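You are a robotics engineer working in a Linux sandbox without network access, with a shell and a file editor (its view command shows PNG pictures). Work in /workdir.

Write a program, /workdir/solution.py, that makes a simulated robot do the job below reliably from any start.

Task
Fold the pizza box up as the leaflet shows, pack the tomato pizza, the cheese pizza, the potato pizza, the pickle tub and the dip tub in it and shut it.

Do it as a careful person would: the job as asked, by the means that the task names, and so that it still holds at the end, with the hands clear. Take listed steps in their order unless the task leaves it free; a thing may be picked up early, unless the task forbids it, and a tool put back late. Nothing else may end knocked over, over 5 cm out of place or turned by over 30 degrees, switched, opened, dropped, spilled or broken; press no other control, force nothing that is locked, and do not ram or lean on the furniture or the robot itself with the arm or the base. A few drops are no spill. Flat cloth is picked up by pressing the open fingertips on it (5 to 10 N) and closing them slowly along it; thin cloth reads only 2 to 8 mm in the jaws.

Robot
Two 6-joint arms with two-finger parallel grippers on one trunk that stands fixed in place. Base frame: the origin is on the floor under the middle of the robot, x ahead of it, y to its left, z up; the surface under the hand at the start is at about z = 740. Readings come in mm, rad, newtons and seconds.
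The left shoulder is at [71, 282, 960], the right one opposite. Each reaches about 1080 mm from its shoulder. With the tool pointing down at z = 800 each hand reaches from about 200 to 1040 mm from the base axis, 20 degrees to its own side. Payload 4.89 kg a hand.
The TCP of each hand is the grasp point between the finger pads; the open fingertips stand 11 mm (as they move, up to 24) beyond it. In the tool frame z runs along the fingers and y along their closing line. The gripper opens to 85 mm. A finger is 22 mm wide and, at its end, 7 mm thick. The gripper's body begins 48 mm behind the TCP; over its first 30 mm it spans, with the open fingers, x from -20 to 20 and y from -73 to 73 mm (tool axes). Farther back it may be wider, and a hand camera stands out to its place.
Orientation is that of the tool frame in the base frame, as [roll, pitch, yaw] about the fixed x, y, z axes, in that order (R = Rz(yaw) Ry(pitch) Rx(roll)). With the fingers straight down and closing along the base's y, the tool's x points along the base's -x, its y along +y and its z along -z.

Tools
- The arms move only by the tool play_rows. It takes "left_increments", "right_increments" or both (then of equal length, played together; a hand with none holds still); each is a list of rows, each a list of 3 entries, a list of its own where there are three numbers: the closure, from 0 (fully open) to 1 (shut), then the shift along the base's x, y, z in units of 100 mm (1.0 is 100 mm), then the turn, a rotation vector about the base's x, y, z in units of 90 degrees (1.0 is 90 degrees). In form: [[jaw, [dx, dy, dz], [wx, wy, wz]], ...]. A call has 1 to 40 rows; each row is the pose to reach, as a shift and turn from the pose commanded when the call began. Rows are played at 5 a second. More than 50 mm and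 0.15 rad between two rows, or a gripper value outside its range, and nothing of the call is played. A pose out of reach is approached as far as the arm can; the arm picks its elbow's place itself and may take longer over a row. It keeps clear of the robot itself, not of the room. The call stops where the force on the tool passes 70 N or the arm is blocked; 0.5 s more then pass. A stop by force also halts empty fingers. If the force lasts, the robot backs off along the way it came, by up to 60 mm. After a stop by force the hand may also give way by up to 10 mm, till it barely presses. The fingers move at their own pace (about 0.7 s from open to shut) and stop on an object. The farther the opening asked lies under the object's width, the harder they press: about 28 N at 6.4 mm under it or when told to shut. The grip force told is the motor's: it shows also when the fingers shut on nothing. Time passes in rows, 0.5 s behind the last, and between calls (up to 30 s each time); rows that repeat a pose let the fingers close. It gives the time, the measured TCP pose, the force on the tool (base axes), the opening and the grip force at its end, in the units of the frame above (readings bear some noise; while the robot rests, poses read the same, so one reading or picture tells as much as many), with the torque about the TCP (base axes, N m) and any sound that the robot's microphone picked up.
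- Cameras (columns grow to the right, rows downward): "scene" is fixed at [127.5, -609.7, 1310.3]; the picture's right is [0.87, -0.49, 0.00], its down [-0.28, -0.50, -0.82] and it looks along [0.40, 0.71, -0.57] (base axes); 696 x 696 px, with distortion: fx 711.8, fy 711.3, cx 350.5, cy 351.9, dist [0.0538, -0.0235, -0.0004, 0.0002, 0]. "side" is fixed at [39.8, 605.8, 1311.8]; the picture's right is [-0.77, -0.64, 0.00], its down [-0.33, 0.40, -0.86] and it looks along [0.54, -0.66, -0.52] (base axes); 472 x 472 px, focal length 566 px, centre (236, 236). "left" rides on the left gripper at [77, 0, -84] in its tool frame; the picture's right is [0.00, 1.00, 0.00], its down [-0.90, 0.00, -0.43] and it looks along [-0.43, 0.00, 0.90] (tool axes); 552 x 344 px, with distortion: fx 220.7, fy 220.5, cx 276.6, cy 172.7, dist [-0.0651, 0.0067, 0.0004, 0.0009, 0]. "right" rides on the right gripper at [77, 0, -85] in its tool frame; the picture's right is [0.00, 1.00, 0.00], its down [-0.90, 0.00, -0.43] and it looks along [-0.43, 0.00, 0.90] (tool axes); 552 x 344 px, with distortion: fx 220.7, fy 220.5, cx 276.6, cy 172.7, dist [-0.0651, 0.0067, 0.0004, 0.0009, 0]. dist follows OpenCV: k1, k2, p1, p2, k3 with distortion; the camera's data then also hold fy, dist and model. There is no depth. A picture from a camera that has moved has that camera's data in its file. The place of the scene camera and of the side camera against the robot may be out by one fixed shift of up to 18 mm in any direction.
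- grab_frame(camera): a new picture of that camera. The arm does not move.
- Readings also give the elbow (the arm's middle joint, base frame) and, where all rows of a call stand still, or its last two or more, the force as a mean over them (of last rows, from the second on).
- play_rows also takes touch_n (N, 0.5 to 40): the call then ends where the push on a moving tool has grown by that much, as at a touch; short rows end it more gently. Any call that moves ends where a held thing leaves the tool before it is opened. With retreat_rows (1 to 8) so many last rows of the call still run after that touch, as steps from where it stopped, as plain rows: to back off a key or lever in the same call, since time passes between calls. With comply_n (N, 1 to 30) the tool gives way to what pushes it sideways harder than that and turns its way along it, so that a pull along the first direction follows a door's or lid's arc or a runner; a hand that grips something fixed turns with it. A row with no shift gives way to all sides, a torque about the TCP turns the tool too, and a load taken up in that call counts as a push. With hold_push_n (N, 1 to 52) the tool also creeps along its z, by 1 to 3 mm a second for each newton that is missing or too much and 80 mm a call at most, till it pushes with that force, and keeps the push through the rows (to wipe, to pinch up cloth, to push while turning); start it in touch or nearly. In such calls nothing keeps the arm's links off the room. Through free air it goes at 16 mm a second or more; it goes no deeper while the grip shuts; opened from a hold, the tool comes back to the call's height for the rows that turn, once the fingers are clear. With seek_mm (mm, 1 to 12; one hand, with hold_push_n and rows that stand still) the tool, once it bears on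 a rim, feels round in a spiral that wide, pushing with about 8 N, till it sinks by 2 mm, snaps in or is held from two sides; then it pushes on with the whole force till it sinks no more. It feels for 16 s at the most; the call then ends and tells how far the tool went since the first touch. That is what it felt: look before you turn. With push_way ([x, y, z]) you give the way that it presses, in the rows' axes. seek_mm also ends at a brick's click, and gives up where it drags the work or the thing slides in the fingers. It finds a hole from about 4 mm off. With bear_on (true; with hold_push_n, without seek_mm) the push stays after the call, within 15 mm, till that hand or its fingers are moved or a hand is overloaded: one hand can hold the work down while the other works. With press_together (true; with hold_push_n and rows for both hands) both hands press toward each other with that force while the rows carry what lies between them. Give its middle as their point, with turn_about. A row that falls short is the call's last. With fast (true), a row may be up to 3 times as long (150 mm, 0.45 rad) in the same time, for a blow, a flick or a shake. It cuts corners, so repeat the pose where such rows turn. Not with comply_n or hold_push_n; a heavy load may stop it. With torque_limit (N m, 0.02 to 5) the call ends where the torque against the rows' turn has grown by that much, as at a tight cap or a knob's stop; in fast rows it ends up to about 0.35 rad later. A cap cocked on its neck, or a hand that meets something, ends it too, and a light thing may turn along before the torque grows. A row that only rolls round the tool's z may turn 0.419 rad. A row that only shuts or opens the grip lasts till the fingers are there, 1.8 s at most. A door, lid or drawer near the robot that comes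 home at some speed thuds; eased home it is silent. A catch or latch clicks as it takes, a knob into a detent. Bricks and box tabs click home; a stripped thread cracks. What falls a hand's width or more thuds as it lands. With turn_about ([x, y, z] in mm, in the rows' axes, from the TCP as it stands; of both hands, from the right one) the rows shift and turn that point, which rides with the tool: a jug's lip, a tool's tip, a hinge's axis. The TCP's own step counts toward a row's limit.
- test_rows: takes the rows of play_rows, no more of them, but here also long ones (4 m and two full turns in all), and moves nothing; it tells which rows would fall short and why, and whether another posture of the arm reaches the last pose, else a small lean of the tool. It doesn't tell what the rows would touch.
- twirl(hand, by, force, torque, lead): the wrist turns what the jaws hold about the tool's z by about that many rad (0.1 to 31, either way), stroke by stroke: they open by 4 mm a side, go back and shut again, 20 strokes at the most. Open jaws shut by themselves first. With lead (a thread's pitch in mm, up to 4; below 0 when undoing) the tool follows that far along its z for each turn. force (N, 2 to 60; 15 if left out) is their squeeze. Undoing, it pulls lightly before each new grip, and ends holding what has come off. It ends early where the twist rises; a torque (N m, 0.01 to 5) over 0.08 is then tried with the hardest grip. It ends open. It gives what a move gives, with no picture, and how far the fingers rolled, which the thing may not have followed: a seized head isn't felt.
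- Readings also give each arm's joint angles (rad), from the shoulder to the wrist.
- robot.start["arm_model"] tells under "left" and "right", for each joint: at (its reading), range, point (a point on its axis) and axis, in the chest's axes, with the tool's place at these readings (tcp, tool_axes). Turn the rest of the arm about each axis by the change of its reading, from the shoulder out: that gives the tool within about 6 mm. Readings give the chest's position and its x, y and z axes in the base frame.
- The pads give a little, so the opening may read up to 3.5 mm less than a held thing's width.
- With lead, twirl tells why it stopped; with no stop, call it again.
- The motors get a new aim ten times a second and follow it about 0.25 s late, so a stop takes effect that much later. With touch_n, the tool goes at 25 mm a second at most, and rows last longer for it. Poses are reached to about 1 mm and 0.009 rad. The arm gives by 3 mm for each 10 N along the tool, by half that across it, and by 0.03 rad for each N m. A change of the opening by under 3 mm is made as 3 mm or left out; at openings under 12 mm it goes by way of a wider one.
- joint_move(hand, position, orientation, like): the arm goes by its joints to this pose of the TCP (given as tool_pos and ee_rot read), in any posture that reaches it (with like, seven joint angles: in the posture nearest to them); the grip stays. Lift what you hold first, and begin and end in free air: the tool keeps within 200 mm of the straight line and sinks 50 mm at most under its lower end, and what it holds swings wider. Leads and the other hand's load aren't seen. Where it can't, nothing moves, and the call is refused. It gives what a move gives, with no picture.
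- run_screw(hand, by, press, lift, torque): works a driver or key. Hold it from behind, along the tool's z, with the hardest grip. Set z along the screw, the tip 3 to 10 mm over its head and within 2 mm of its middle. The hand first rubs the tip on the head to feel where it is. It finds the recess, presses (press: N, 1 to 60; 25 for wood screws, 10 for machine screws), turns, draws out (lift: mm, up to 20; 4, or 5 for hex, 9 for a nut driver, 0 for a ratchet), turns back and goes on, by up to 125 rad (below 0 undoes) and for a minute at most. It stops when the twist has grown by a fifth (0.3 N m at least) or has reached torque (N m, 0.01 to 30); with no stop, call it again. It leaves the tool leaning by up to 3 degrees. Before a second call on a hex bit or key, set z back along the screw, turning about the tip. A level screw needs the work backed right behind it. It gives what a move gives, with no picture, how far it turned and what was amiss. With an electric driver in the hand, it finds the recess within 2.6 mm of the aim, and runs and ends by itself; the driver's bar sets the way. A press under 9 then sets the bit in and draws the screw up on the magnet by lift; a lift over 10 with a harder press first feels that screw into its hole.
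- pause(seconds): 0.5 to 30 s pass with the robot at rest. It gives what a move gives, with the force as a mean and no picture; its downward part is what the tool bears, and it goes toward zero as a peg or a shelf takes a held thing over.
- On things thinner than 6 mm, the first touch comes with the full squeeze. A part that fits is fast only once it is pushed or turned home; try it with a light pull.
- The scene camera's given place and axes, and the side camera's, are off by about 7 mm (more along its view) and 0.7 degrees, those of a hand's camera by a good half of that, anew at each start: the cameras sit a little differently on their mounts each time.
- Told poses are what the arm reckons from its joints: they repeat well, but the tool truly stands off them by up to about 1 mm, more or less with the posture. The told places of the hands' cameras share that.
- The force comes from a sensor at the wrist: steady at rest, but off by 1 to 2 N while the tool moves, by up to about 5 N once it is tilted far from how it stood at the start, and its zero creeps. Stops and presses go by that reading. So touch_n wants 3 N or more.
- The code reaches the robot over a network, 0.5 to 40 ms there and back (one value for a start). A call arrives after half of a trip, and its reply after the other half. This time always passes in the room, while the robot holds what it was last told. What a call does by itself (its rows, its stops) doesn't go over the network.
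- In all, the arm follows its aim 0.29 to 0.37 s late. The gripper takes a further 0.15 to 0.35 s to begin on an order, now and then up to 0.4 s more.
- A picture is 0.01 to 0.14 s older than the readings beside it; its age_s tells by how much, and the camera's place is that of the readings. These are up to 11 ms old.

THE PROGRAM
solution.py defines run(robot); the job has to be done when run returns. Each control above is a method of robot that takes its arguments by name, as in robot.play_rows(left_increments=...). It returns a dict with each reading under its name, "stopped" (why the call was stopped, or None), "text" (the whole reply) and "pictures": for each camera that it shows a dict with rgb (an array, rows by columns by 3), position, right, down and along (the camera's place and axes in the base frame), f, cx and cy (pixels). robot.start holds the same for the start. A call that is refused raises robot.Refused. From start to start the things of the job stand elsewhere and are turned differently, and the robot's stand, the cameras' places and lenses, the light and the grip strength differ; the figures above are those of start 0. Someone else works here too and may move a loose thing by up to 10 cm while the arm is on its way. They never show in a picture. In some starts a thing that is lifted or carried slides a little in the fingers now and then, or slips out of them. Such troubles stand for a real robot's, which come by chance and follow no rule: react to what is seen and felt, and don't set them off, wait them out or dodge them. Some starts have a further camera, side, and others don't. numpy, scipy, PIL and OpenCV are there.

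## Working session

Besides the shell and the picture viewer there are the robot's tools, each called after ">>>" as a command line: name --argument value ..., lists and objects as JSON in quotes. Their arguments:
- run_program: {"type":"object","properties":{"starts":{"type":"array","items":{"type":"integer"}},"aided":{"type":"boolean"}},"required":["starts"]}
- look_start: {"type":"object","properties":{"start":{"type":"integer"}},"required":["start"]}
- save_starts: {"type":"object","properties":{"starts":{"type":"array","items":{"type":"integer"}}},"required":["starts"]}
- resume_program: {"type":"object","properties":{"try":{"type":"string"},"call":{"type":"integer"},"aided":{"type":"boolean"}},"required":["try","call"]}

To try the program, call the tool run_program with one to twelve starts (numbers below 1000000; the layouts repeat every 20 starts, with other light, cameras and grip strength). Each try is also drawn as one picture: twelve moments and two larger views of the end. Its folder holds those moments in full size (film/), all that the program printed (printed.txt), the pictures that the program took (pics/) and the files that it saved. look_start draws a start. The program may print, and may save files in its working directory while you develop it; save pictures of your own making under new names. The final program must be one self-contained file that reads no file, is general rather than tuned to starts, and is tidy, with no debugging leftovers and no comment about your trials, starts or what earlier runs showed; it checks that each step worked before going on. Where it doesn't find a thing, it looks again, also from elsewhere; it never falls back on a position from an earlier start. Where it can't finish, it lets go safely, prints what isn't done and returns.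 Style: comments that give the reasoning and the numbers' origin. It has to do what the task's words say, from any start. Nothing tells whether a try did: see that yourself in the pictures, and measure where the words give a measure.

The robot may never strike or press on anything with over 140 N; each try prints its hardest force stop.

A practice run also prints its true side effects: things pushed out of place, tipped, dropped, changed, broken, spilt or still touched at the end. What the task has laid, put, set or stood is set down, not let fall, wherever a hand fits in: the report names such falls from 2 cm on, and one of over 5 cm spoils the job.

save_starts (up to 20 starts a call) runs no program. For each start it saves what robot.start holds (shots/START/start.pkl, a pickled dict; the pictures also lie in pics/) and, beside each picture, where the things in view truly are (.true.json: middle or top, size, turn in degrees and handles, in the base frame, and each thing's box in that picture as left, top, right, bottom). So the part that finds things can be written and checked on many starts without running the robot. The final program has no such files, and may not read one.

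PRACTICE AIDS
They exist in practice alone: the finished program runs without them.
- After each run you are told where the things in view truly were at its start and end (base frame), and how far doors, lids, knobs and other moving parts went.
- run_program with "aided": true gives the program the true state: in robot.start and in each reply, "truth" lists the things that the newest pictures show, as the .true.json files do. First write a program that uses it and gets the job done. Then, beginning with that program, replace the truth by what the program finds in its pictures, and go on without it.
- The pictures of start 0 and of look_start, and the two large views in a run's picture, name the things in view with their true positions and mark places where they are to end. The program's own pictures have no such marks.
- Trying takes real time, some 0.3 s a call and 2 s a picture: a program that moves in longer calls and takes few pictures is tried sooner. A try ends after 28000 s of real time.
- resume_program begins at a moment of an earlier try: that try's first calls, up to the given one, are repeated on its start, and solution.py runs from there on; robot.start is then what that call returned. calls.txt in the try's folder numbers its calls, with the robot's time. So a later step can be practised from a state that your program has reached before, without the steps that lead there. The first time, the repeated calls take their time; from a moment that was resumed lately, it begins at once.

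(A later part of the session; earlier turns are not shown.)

```bash
cd /workdir && paste runs/066_start31/log.txt runs/066_start33/log.txt | sed 's/  */ /g'; sed -n 1,4p runs/066_start33/text.txt | cut -c1-200; grep -v "^\(t:\|left_\|right_\|chest\|[ABC][gls]$\)" runs/066_start3*/text.txt | cut -d: -f2- | sed 's/[0-9.]\+/N/g' | sort | uniq -c | sort -rn | head -8 | cut -c1-200
```

```text
	
 A g 2.1s 50.7/3.4 l 1.0s 50.4/2.6 s 1.0s 50.7/3.0 	 A g 1.3s 51.2/2.9 l 1.0s 50.8/2.6 s 1.0s 50.8/3.3 
 A g 2.1s 50.7/2.9 l 1.0s 50.4/2.8 s 1.1s 50.4/3.6 	 A g 1.2s 51.2/3.4 l 1.1s 50.8/2.8 s 1.0s 50.8/2.7 
 A g 1.8s 50.7/3.2 l 1.1s 50.4/2.4 s 1.0s 50.4/3.2 	 A g 1.5s 51.2/3.4 l 1.0s 50.8/2.9 s 1.0s 50.8/2.4 
 A g 1.9s 50.7/2.7 l 1.0s 50.4/2.4 s 1.1s 50.4/3.5 	 A g 1.2s 51.2/4.1 l 1.0s 50.8/2.4 s 1.0s 50.8/2.5 
 A g 1.9s 50.7/2.7 l 1.0s 50.4/2.7 s 1.1s 50.4/3.2 	 A g 1.4s 51.2/3.3 l 1.0s 50.8/2.7 s 1.0s 50.8/2.2 
 A g 1.4s 51.2/3.5 l 1.0s 50.7/2.5 s 1.1s 50.7/2.8 	 A g 1.2s 51.2/3.9 l 1.0s 50.8/2.3 s 1.0s 50.8/3.2 
 A g 2.1s 50.4/1.7 l 1.0s 50.7/2.5 s 1.1s 50.7/2.3 	 A g 1.3s 51.2/3.4 l 1.0s 50.8/1.9 s 1.0s 50.8/2.9 
 A g 2.1s 50.7/3.5 l 1.0s 50.4/2.7 s 1.0s 50.4/3.1 	 A g 1.4s 51.2/2.9 l 1.1s 50.8/2.3 s 1.0s 50.8/3.0 
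 A g 2.0s 50.4/3.8 l 1.1s 50.4/2.9 s 1.0s 50.4/3.2 	 A g 1.4s 51.2/3.2 l 1.0s 50.8/2.4 s 1.1s 50.8/3.4 
 A g 1.3s 51.2/4.2 l 1.0s 50.7/2.7 s 1.0s 50.7/2.5 	 A g 1.4s 51.2/2.4 l 1.0s 50.8/2.1 s 1.1s 50.8/3.1 
 B g 1.3s 51.2/3.0 l 1.0s 50.4/2.4 s 1.0s 50.4/2.7 	 B g 1.2s 51.2/3.6 l 1.0s 50.8/2.5 s 1.1s 50.8/2.8 
 B g 2.1s 49.9/2.3 l 1.1s 49.9/2.4 s 1.0s 49.9/2.8 	 B g 1.2s 51.2/3.4 l 1.0s 50.8/2.2 s 1.1s 50.8/2.5 
 B g 2.0s 49.9/10.3 l 0.7s 50.7/4.3L s 0.8s 50.4/1.9 	 B g 1.2s 51.2/3.1 l 1.0s 50.8/2.4 s 1.0s 50.8/2.1 
 B g 1.2s 50.7/4.3 l 1.1s 50.4/2.0 s 1.0s 50.4/2.2 	 B g 1.2s 51.2/3.1 l 1.0s 50.8/2.3 s 1.0s 50.8/2.4 
 B g 1.2s 50.7/3.5 l 1.1s 50.4/2.4 s 1.0s 50.4/2.2 	 B g 1.2s 50.8/3.1 l 1.0s 50.8/1.8 s 1.0s 50.8/2.7 
 B g 1.9s 49.9/3.3 l 1.1s 49.7/2.6 s 1.0s 49.9/2.4 	 B g 1.8s 50.8/2.6 l 1.0s 50.8/2.5 s 1.0s 50.8/2.2 
 B g 2.1s 49.9/3.1 l 1.2s 49.7/2.8 s 1.0s 49.7/2.7 	 B g 1.3s 51.2/3.5 l 1.0s 50.8/2.4 s 1.0s 50.8/2.7 
 B g 2.1s 49.9/3.1 l 1.1s 49.9/2.7 s 1.0s 49.9/2.6 	 B g 1.3s 51.2/3.6 l 1.0s 50.8/2.8 s 1.0s 50.8/2.1 
 B g 1.2s 50.4/3.8 l 1.1s 49.9/2.6 s 1.0s 49.9/2.9 	 B g 1.2s 51.2/3.2 l 1.1s 50.8/2.1 s 1.0s 50.8/2.6 
 B g 1.3s 50.4/3.8 l 1.0s 49.9/2.2 s 1.0s 50.4/2.1 	 B g 1.2s 51.2/3.6 l 1.0s 50.8/2.3 s 1.1s 50.8/2.8 
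 C g 2.8s 49.9/3.2 l 1.1s 49.9/3.0 s 1.0s 49.9/3.3 	 C g 3.6s 50.8/2.3L l 1.2s 50.0/1.6 s 1.0s 50.0/2.2 
 C g 2.7s 49.9/3.5 l 1.0s 49.7/2.9 s 1.0s 49.7/3.0 	 C g 3.0s 49.5/2.6 l 1.0s 49.5/2.5 s 1.0s 49.5/3.0 
 C g 2.7s 49.9/3.4 l 1.0s 49.7/2.9 s 1.1s 49.7/2.5 	 C g 2.0s 49.5/3.1 l 1.0s 49.2/2.5 s 1.0s 49.2/2.9 
 C g 2.6s 49.7/3.4 l 1.1s 49.7/2.8 s 1.0s 49.7/3.2 	 C g 2.2s 49.5/3.5 l 1.0s 49.5/2.5 s 1.0s 49.5/2.9 
 C g 2.7s 49.9/3.3 l 1.0s 49.9/2.8 s 1.0s 49.9/2.2 	 C g 2.5s 50.8/3.0L l 1.2s 50.5/1.7 s 1.1s 50.5/2.2 
 C g 2.6s 43.9/0.1L l 1.8s 49.9/1.3 s 1.0s 49.9/1.6 	 C g 3.1s 53.5/9.8L l 1.2s 50.0/2.2 s 1.0s 50.0/2.2 
 C g 2.6s 49.9/2.3L l 1.3s 49.7/1.5 s 1.0s 49.7/1.5 	 C g 2.2s 49.5/2.8 l 1.0s 49.5/2.9 s 1.0s 49.5/2.4 
 C g 2.5s 52.0/0.3L l 1.3s 49.1/1.7 s 1.0s 49.1/1.5 	 C g 3.1s 50.5/2.8L l 1.2s 50.5/2.1 s 1.0s 50.5/1.9 
 C g 2.5s 48.4/2.4 l 1.0s 48.4/2.3 s 1.0s 48.4/2.2 	 C g 2.8s 50.0/2.4L l 1.2s 50.0/1.3 s 1.0s 50.0/1.9 
 C g 2.7s 49.9/0.4L l 1.3s 50.4/1.5 s 1.0s 50.4/1.5 	 C g 2.3s 49.5/2.5 l 1.0s 49.5/2.3 s 1.0s 49.5/2.7 
Ag
t: 17.2
left_tool_pos: [696.8, 51.2, 765.9]
left_ee_rot: [-3.14, 0.002, -3.14]
     90 right joints allow a turn about the tool's z of: [N, -N]
     90 left joints allow a turn about the tool's z of: [N, -N]
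      9 stopped in row N (right hand): the held thing left the tool; the commanded pose is now the measured one
      1 stopped in row N (left hand): the held thing left the tool; the commanded pose is now the measured one
```

```bash
cd /workdir; ls -la src; wc -l src/*; cat build.sh fresh.sh resume.sh exp.sh lg.sh
```

```text
total 112
drwxr-xr-x 2 agent agent  4096 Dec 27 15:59 .
drwxr-xr-x 9 agent agent  4096 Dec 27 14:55 ..
-rw-r--r-- 1 agent agent  5869 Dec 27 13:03 a_base.py
-rw-r--r-- 1 agent agent 11382 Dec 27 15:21 b_vision.py
-rw-r--r-- 1 agent agent  5815 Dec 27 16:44 c_food.py
-rw-r--r-- 1 agent agent  4047 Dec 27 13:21 d_arms.py
-rw-r--r-- 1 agent agent  8287 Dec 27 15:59 e_job.py
-rw-r--r-- 1 agent agent 15121 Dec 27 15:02 f_tray.py
-rw-r--r-- 1 agent agent 11458 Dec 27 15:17 g_lid.py
-rw-r--r-- 1 agent agent 11337 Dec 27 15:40 h_pack.py
-rw-r--r-- 1 agent agent  5050 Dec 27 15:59 i_close.py
-rw-r--r-- 1 agent agent   871 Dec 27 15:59 j_run.py
-rw-r--r-- 1 agent agent  6228 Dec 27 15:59 z_debug.py
  154 src/a_base.py
  214 src/b_vision.py
  104 src/c_food.py
   87 src/d_arms.py
  185 src/e_job.py
  299 src/f_tray.py
  222 src/g_lid.py
  219 src/h_pack.py
  105 src/i_close.py
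   23 src/j_run.py
  100 src/z_debug.py
 1712 total
#!/bin/bash
# usage: build.sh [extra files appended for development]
cd /workdir; cat src/[a-y]_*.py "$@" > solution.py; python -m py_compile solution.py && wc -l solution.py
#!/bin/bash
cd /workdir; echo "def run(robot): harness(robot,$1,'$2'.split(','))" > dev/r_fresh.py
./build.sh src/z_debug.py dev/r_fresh.py
#!/bin/bash
# usage: resume.sh RUNDIR STATE CLASS step,step   -> builds solution.py, prints the call number
cd /workdir; f=runs/$1/state_$2.txt
echo -e "FINE.update(${5:-dict()})
def run(robot): harness(robot,$3,'$4'.split(','),'$(sed -n 2p $f)')" > dev/r_resume.py
./build.sh src/z_debug.py dev/r_resume.py; echo call $(sed -n 1p $f)
#!/bin/bash
# usage: exp.sh RUNDIR STATE FILE step,step  -> experiment class Exp from FILE
cd /workdir; f=runs/$1/state_$2.txt
echo -e "FINE.update(${5:-dict()})
def run(robot): harness(robot,Exp,'$4'.split(','),'$(sed -n 2p $f)')" > dev/r_resume.py
./build.sh src/z_debug.py $3 dev/r_resume.py; echo call $(sed -n 1p $f)
#!/bin/bash
# lg.sh RUN FROMPATTERN NLINES [exclude]: compact log
sed -n "/$2/,\$p" /workdir/runs/$1/log.txt | grep -v "${4:-ZZZ}" | head -${3:-30} | sed -E 's/ e[NF][bf]=[-0-9/?]*//g; s/ s[NF]=[-0-9/?]*//g; s/ (front|top|inner)=90[-0-9/?]*//g; s/w0.0\/[0-9.]*//; s/([0-9])\.[0-9]?([] ])/\1\2/g; s/  */ /g; s/\[ /[/g; s/ \]/]/g' | cut -c1-170
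```

```bash
cd /workdir; cat src/a_*.py src/b_*.py
```

```text
"""Fold a pizza box from its flat blank, pack three pizzas and two tubs, and shut it.

Units are mm, newtons, seconds and degrees.  Most places are given in the box frame: its origin is
on the table under the middle of the base panel, y points to the lid, x to the side wall that is
nearer to the robot, z up.  The hand on the side of the front wall is the "front hand", the other
the "lid hand".  Everything is found with the two hand cameras, which first correct their own
mounting errors on the blank.
"""
import cv2
import numpy as np
from scipy.optimize import least_squares
from scipy.spatial.transform import Rotation

X, Y, Z = np.eye(3)
HANDS = ("left", "right")
TABLE = 740.0


class Trouble(Exception):
    """A step did not work."""


def sind(a):
    return np.sin(np.radians(a))


def cosd(a):
    return np.cos(np.radians(a))


def unit(v):
    v = np.asarray(v, float)
    return v / np.linalg.norm(v, axis=-1, keepdims=True)


def turn(axis, angle):
    return Rotation.from_rotvec(unit(axis) * np.radians(angle)).as_matrix()


def wrap(angle):
    return (angle + 180) % 360 - 180


# ------------------------------------------------------------------ the blank

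CARD = 3.0  # thickness; the creases pivot in its middle
SIDE_HINGE, SIDE_EDGE, EAR_HINGE = 86.4, 136.0, 88.3
FRONT_HINGE, TOP_HINGE, INNER_HINGE, FRONT_EDGE = -91.6, -140.5, -147.4, -194.6
BACK_HINGE, LID_HINGE, FLAP_HINGE, FLAP_EDGE = 91.7, 140.7, 313.5, 354.0
WING_HINGE, WING_EDGE = 82.0, 123.2
NEAR, FAR = 1, -1  # sign of box x


def panel_table():
    """name: (parent, a point of the crease, way out from the crease, outline), all lying flat.

    The outlines were measured in rectified pictures of the blank.
    """
    def strip(y0, w0, y1, w1):
        return [(-w0, y0), (w0, y0), (w1, y1), (-w1, y1)]

    panels = {
        "base": (None, None, None, strip(FRONT_HINGE, SIDE_HINGE, BACK_HINGE, SIDE_HINGE)),
        "front": ("base", FRONT_HINGE * Y, -Y, strip(FRONT_HINGE, 87.5, TOP_HINGE, 87.5)),
        "top": ("front", TOP_HINGE * Y, -Y, strip(TOP_HINGE, 84.5, INNER_HINGE, 84.5)),
        "inner": ("top", INNER_HINGE * Y, -Y, strip(INNER_HINGE, 84, FRONT_EDGE, 82)),
        "back": ("base", BACK_HINGE * Y, Y, strip(BACK_HINGE, 87.5, LID_HINGE, 87.5)),
        "lid": ("back", LID_HINGE * Y, Y, strip(LID_HINGE, WING_HINGE, FLAP_HINGE, WING_HINGE)),
        "flap": ("lid", FLAP_HINGE * Y, Y, strip(FLAP_HINGE, 77, FLAP_EDGE, 65)),
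    }
    for s in (NEAR, FAR):
        def own(points):
            return [(s * x, y) for x, y in points]

        panels["side", s] = ("base", s * SIDE_HINGE * X, s * X, own(
            [(SIDE_HINGE, -EAR_HINGE), (SIDE_EDGE, -EAR_HINGE), (SIDE_EDGE, EAR_HINGE),
             (SIDE_HINGE, EAR_HINGE)]))
        for t, end in ((-1, 149.0), (1, 144.0)):
            panels["ear", s, t] = (("side", s), t * EAR_HINGE * Y, t * Y, own(
                [(90, t * EAR_HINGE), (134, t * EAR_HINGE), (134, t * (end - 19.5)),
                 (125, t * end), (90, t * end)]))
        panels["wing", s] = ("lid", s * WING_HINGE * X, s * X, own(
            [(WING_HINGE, 147), (91, 150), (99, 155), (107, 163), (114, 172.5), (WING_EDGE, 191),
             (WING_EDGE, 291.5), (WING_HINGE, 307)]))
        panels["tab", s] = ("inner", FRONT_EDGE * Y, -Y, own(
            [(30, FRONT_EDGE), (66, FRONT_EDGE), (65, FRONT_EDGE - 2.6), (31, FRONT_EDGE - 2.6)]))
    return panels


PANELS = panel_table()


def panel_frames(folds):
    """Each panel's rigid move (R, t) from lying flat, for the crease angles in folds."""
    frames = {}
    for name, (parent, point, out, _) in PANELS.items():
        R, t = frames.get(parent, (np.eye(3), np.zeros(3)))
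        if folds.get(name):
            Q, pivot = turn(np.cross(out, Z), folds[name]), point + Z * CARD / 2
            R, t = R @ Q, R @ (pivot - Q @ pivot) + t
        frames[name] = R, t
    return frames


def rim_points(outline, spacing=6.0):
    """Points along an outline, kept off its corners, and the outline's direction at each."""
    corners = np.array([(x, y, 0.0) for x, y in outline])
    points, ways = [], []
    for a, b in zip(corners, np.roll(corners, -1, axis=0)):
        n = int(np.linalg.norm(b - a) / spacing)
        for share in (np.arange(n) + 1) / (n + 1):
            points.append(a + share * (b - a))
            ways.append(unit(b - a))
    return corners, np.array(points), np.array(ways)


RIMS = {name: rim_points(panel[3]) for name, panel in PANELS.items()}


def reach(opening):
    """How far the fingertips stand beyond the TCP: 11 mm open, 24 mm shut."""
    return float(np.interp(opening, [0, 20, 42.5, 65, 85], [23.9, 23.9, 22.3, 17.8, 10.7]))


def tool_axes(along, camera):
    """The tool's axes with the fingers along `along` and the camera on the side `camera`."""
    z = unit(along)
    x = unit(camera - z * np.dot(camera, z))
    return np.c_[x, np.cross(z, x), z]


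class Box:
    """The box frame.  The blank is symmetric, so with the lid on the left the frame is mirrored."""

    def __init__(self, x, y, yaw, mirror=None):
        self.place = np.array([x, y, yaw], float)
        self.mirror = cosd(yaw) > 0 if mirror is None else mirror
        self.origin = np.array([x, y, TABLE])
        self.axes = turn(Z, yaw) * [-1 if self.mirror else 1, 1, 1]

    def at(self, place):
        return Box(*place, mirror=self.mirror)

    def world(self, p):
        return np.asarray(p, float) @ self.axes.T + self.origin

    def local(self, p):
        return (np.asarray(p, float) - self.origin) @ self.axes

    def pose(self, tip, along=-Z, camera=X, opening=0.0, asked=None):
        """(TCP, axes, opening asked) that puts the middle between the fingertips at `tip`."""
        R = tool_axes(self.axes @ along, self.axes @ camera)
        return self.world(tip) - R[:, 2] * reach(opening), R, opening if asked is None else asked


# ------------------------------------------------------------------ seeing the box

class View:
    """A hand camera's picture.  mount corrects the told camera: a shift and a turn in its axes."""

    def __init__(self, picture, hand, mount):
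        self.hand, self.mount = hand, mount
        self.rgb = np.asarray(picture["rgb"], np.float32)[..., :3]
        self.told = np.array(picture["position"], float)
        told_axes = np.array([picture[k] for k in ("right", "down", "along")], float).T
        self.told_axes = Rotation.from_matrix(told_axes).as_matrix()
        self.focal = np.array([picture["f"], picture.get("fy", picture["f"])], float)
        self.centre = np.array([picture["cx"], picture["cy"]], float)
        self.lens = np.array(picture.get("dist", [0] * 5), float)
        # Table, floor and gripper all stay near or under the picture's upper middle brightness;
        # the black gripper is below 0.42 of it.
        self.black = 0.42 * np.percentile(self.rgb[..., 1], 70)
        # The least tan things in sight are grey or white, and so tell the camera's colour cast.
        self.cast = np.percentile(tan_level(self.rgb)[self.rgb[..., 1] > 1.5 * self.black], 25)

    def camera(self, mount=None):
        mount = self.mount if mount is None else mount
        tilt = Rotation.from_rotvec(np.radians(mount[3:])).as_matrix()
        return self.told + self.told_axes @ mount[:3], self.told_axes @ tilt

    def project(self, points, mount=None):
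        position, axes = self.camera(mount)
        p = (points - position) @ axes
        depth = np.maximum(p[..., 2], 1.0)
        # The lens model only holds within the picture (1.7 focal lengths to a corner).
        x, y = (np.clip(p[..., k] / depth, -1.9, 1.9) for k in (0, 1))
        k1, k2, p1, p2, k3 = self.lens
        r = x * x + y * y
        gain = 1 + r * (k1 + r * (k2 + r * k3))
        bent = np.stack([x * gain + 2 * p1 * x * y + p2 * (r + 2 * x * x),
                         y * gain + 2 * p2 * x * y + p1 * (r + 2 * y * y)], -1)
        return self.centre + self.focal * bent

    def onto(self, pixels, height):
        """Where the rays through the pixels reach that height."""
        K = np.array([[self.focal[0], 0, self.centre[0]], [0, self.focal[1], self.centre[1]], Z])
        flat = cv2.undistortPoints(np.reshape(pixels, (-1, 1, 2)).astype(float), K, self.lens)[:, 0]
        position, axes = self.camera()
        rays = np.c_[flat, np.ones(len(flat))] @ axes.T
        return position + rays * ((height - position[2]) / np.minimum(rays[:, 2], -0.05))[:, None]

    def colour(self, pixels):
        """Colours at an n x m x 2 array of pixels; black outside the picture."""
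        pixels = pixels.astype(np.float32)
        return cv2.remap(self.rgb, pixels[..., 0], pixels[..., 1], cv2.INTER_LINEAR)

    def shows(self, pixels, margin):
        size = np.array(self.rgb.shape[1::-1])
        return np.all((pixels >= margin) & (pixels <= size - 1 - margin), axis=-1)


def tan_level(rgb):
    """Green over blue: about 0.3 higher on card than on the grey table, in light and in shade."""
    return np.log((rgb[..., 1] + 6) / (rgb[..., 2] + 6))


class Outline:
    """The points of the model's rims that lie on its outline in a view, with outward normals."""

    def __init__(self, view, box, folds, ignore=()):
        self.view = view
        eye = box.local(view.camera()[0])
        cover = np.zeros(2 * np.array(view.rgb.shape[:2]), np.uint8)
        names, flats, pixels, normals = [], [], [], []
        for name, (R, t) in panel_frames(folds).items():
            corners, points, ways = RIMS[name]
            # Cut edges look dark, so the outline is that of the face turned to the camera.
            face = Z * (CARD if (eye - t) @ R[:, 2] > CARD / 2 else 0)
            rim, ahead, hull = (view.project(box.world((p + face) @ R.T + t))
                                for p in (points, points + ways, np.r_[corners, points]))
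            cv2.fillConvexPoly(cover, cv2.convexHull(np.int32(16 * hull + 4)), 1, shift=3)
            if name not in ignore:
                normal = unit((ahead - rim) @ [[0, 1], [-1, 0]] + 1e-9)
                outward = np.sign(np.sum(normal * (rim - hull.mean(0)), 1))
                names += [name] * len(points)
                flats.append(points + face)
                pixels.append(rim)
                normals.append(normal * outward[:, None])
        flats, pixels, normals = map(np.concatenate, (flats, pixels, normals))
        keep = view.shows(pixels, 8)
        for step, covered in ((-3, 1), (1.2, 0), (3, 0), (6, 0)):
            column, row = np.int32(2 * (pixels + step * normals) + 1).T
            keep &= cover[row.clip(0, len(cover) - 1), column.clip(0, cover.shape[1] - 1)] == covered
        self.panel = np.array([list(PANELS).index(name) for name in names])[keep]
        self.flats, self.pixels, self.normals = flats[keep], pixels[keep], normals[keep]

    def points(self, frames):
        R, t = (np.array(part)[self.panel] for part in zip(*frames.values()))
        return np.einsum("nij,nj->ni", R, self.flats) + t

    def find_edges(self, radius):
        """Search along each normal for the step from card to anything else but the gripper."""
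        view, count = self.view, len(self.pixels)
        self.found, self.hidden = np.zeros(count, bool), np.zeros(count, bool)
        self.edges = self.pixels
        if not count:
            return
        steps = np.arange(-radius - 4, radius + 4.1, 0.5)
        line = self.pixels[:, None] + steps[:, None] * self.normals[:, None]
        across = self.normals[:, None, ::-1] * [1, -1]
        rgb = np.mean([view.colour(line + k * across) for k in (-1, 0, 1)], 0)
        # The two sides of a step are judged 1.5 to 4 pixels from it, beyond the lens's blur.
        bands = np.lib.stride_tricks.sliding_window_view(rgb, 6, axis=1).mean(-1)
        inner, outer = bands[:, :-11], bands[:, 11:]
        clear = (outer[..., 1] > view.black) & (inner[..., 0] > 0.6 * view.black)
        contrast = np.where(clear, tan_level(inner) - tan_level(outer), 0)
        best = np.argmax(contrast * (1 - 0.3 * np.abs(steps[8:-8]) / radius), 1)
        rows = np.arange(count)
        # The share of card in each pixel, summed across the step, gives its place within a pixel.
        grey = (outer[rows, best, 1] + 6) / (outer[rows, best, 2] + 6)
        window = rgb[rows[:, None], best[:, None] + np.arange(17)] + 6
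        tan = window[..., 1] - grey[:, None] * window[..., 2]
        share = np.clip(tan / np.maximum(tan[:, :5].mean(1), 1)[:, None], 0, 1)
        offset = steps[best + 2] - 0.1 + 0.5 * share[:, 2:15].sum(1)
        self.edges = self.pixels + offset[:, None] * self.normals
        self.found = contrast[rows, best] > 0.09
        self.hidden = ~clear[:, len(clear[0]) // 2]


def search_box(views, box, folds, span, swing, step, ignore=()):
    """The box's place, within `span` mm and `swing` degrees, where card best fills the outline.

    Each outline point gives a pair of probes, one `step` inside and one outside of it.
    """
    shifts = np.arange(-span, span + 1e-6, step / 2)
    turns = np.arange(-swing, swing + 1e-6, step / 5)  # moves the farthest corner by about a step
    grid = np.stack(np.meshgrid(shifts, shifts, [0.0], indexing="ij"), -1).reshape(-1, 3)
    score = np.zeros((len(turns), len(grid)))
    for view in views:
        rim = Outline(view, box, folds, ignore)
        every = max(1, len(rim.pixels) // 70)
        points = box.world(rim.points(panel_frames(folds)))[::every]
        if len(points) < 10:
            continue
        ways = unit(view.onto((rim.pixels + rim.normals)[::every], points[:, 2]) - points)
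        smooth = cv2.GaussianBlur(view.rgb, (0, 0), 1.5)
        level = np.where(smooth[..., 0] > 0.8 * view.black, tan_level(smooth), np.nan)
        for k, angle in enumerate(turns):
            inside, outside = (
                cv2.remap(level, view.project(
                    (points + side * step * ways - box.origin) @ turn(Z, angle).T
                    + box.origin + grid[:, None]).astype(np.float32), None,
                    cv2.INTER_NEAREST, borderValue=np.nan) for side in (-1, 1))
            score[k] += np.nansum(np.clip(inside - outside, -0.2, 0.2), 1)
    k, cell = np.unravel_index(np.argmax(score), score.shape)
    return box.at(box.place + [*grid[cell, :2], turns[k]])


class Fit:
    """Fit the box's place, some crease angles and, if asked, the cameras' mounts to outlines.

    free maps each crease to be measured to how far (degrees) it may be from its value in folds.
    """

    def __init__(self, views, box, folds, free=None, ignore=(), mounts=False, loose=(20, 20, 8),
                 radii=(9, 6, 4, 3, 2.5)):
        free = free or {}
        hands = sorted({view.hand for view in views}) if mounts else []
        start = np.r_[box.place, [folds.get(name, 0.0) for name in free], np.zeros(6 * len(hands))]
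        # The task gives the hand cameras' errors as about 4 mm (more along the view), 0.4 degrees.
        spread = np.r_[loose, list(free.values()), [4, 4, 8, 0.4, 0.4, 0.4] * len(hands)]
        told = {view.hand: view.mount for view in views}

        def unpack(v):
            fixes = dict(zip(hands, v[3 + len(free):].reshape(-1, 6)))
            return box.at(v[:3]), {**folds, **dict(zip(free, v[3:]))}, {**told, **fixes}

        def misses(v):
            there, angles, fixes = unpack(v)
            frames = panel_frames(angles)
            return [np.sum(rim.normals * (rim.view.project(
                there.world(rim.points(frames)), fixes[rim.view.hand]) - rim.edges), 1)
                for rim in rims]

        def cost(v):
            seen = np.concatenate([m[rim.found] for m, rim in zip(misses(v), rims)])
            # Cauchy weights: a false edge (food, the other arm) counts for next to nothing.
            seen = np.sign(seen) * scale * np.sqrt(np.log1p((seen / scale) ** 2))
            return np.r_[seen, 2 * (v - start) / spread]

        v = start
        for radius in radii:
            self.box, self.folds, self.mounts = unpack(v)
            for view in views:
                view.mount = self.mounts[view.hand]
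            rims = [Outline(view, self.box, self.folds, ignore) for view in views]
            for rim in rims:
                rim.find_edges(radius)
            scale = radius / 4
            result = least_squares(cost, v, x_scale=spread, max_nfev=12, ftol=1e-4)
            v = result.x
        self.box, self.folds, self.mounts = unpack(v)
        self.rims, self.misses = rims, misses(v)
        self.on = np.concatenate([rim.found & (np.abs(m) < 1.5) for m, rim in zip(self.misses, rims)])
        self.open = self.on | ~np.concatenate([rim.hidden for rim in rims])
        self.panel = np.concatenate([rim.panel for rim in rims])
        self.doubt = dict(zip(["x", "y", "yaw", *free], 2 * np.sqrt(np.diag(
            np.linalg.inv(result.jac.T @ result.jac)))))

    def support(self, *names):
        """How many outline points (of these panels) lie on an edge, and their share of those in sight."""
        own = np.isin(self.panel, [list(PANELS).index(name) for name in names or PANELS])
        on = int(np.sum(self.on & own))
        return on, on / max(1, np.sum(self.open & own))

    def score(self):
        return 2 * np.sum(self.on) - np.sum(self.open)
```

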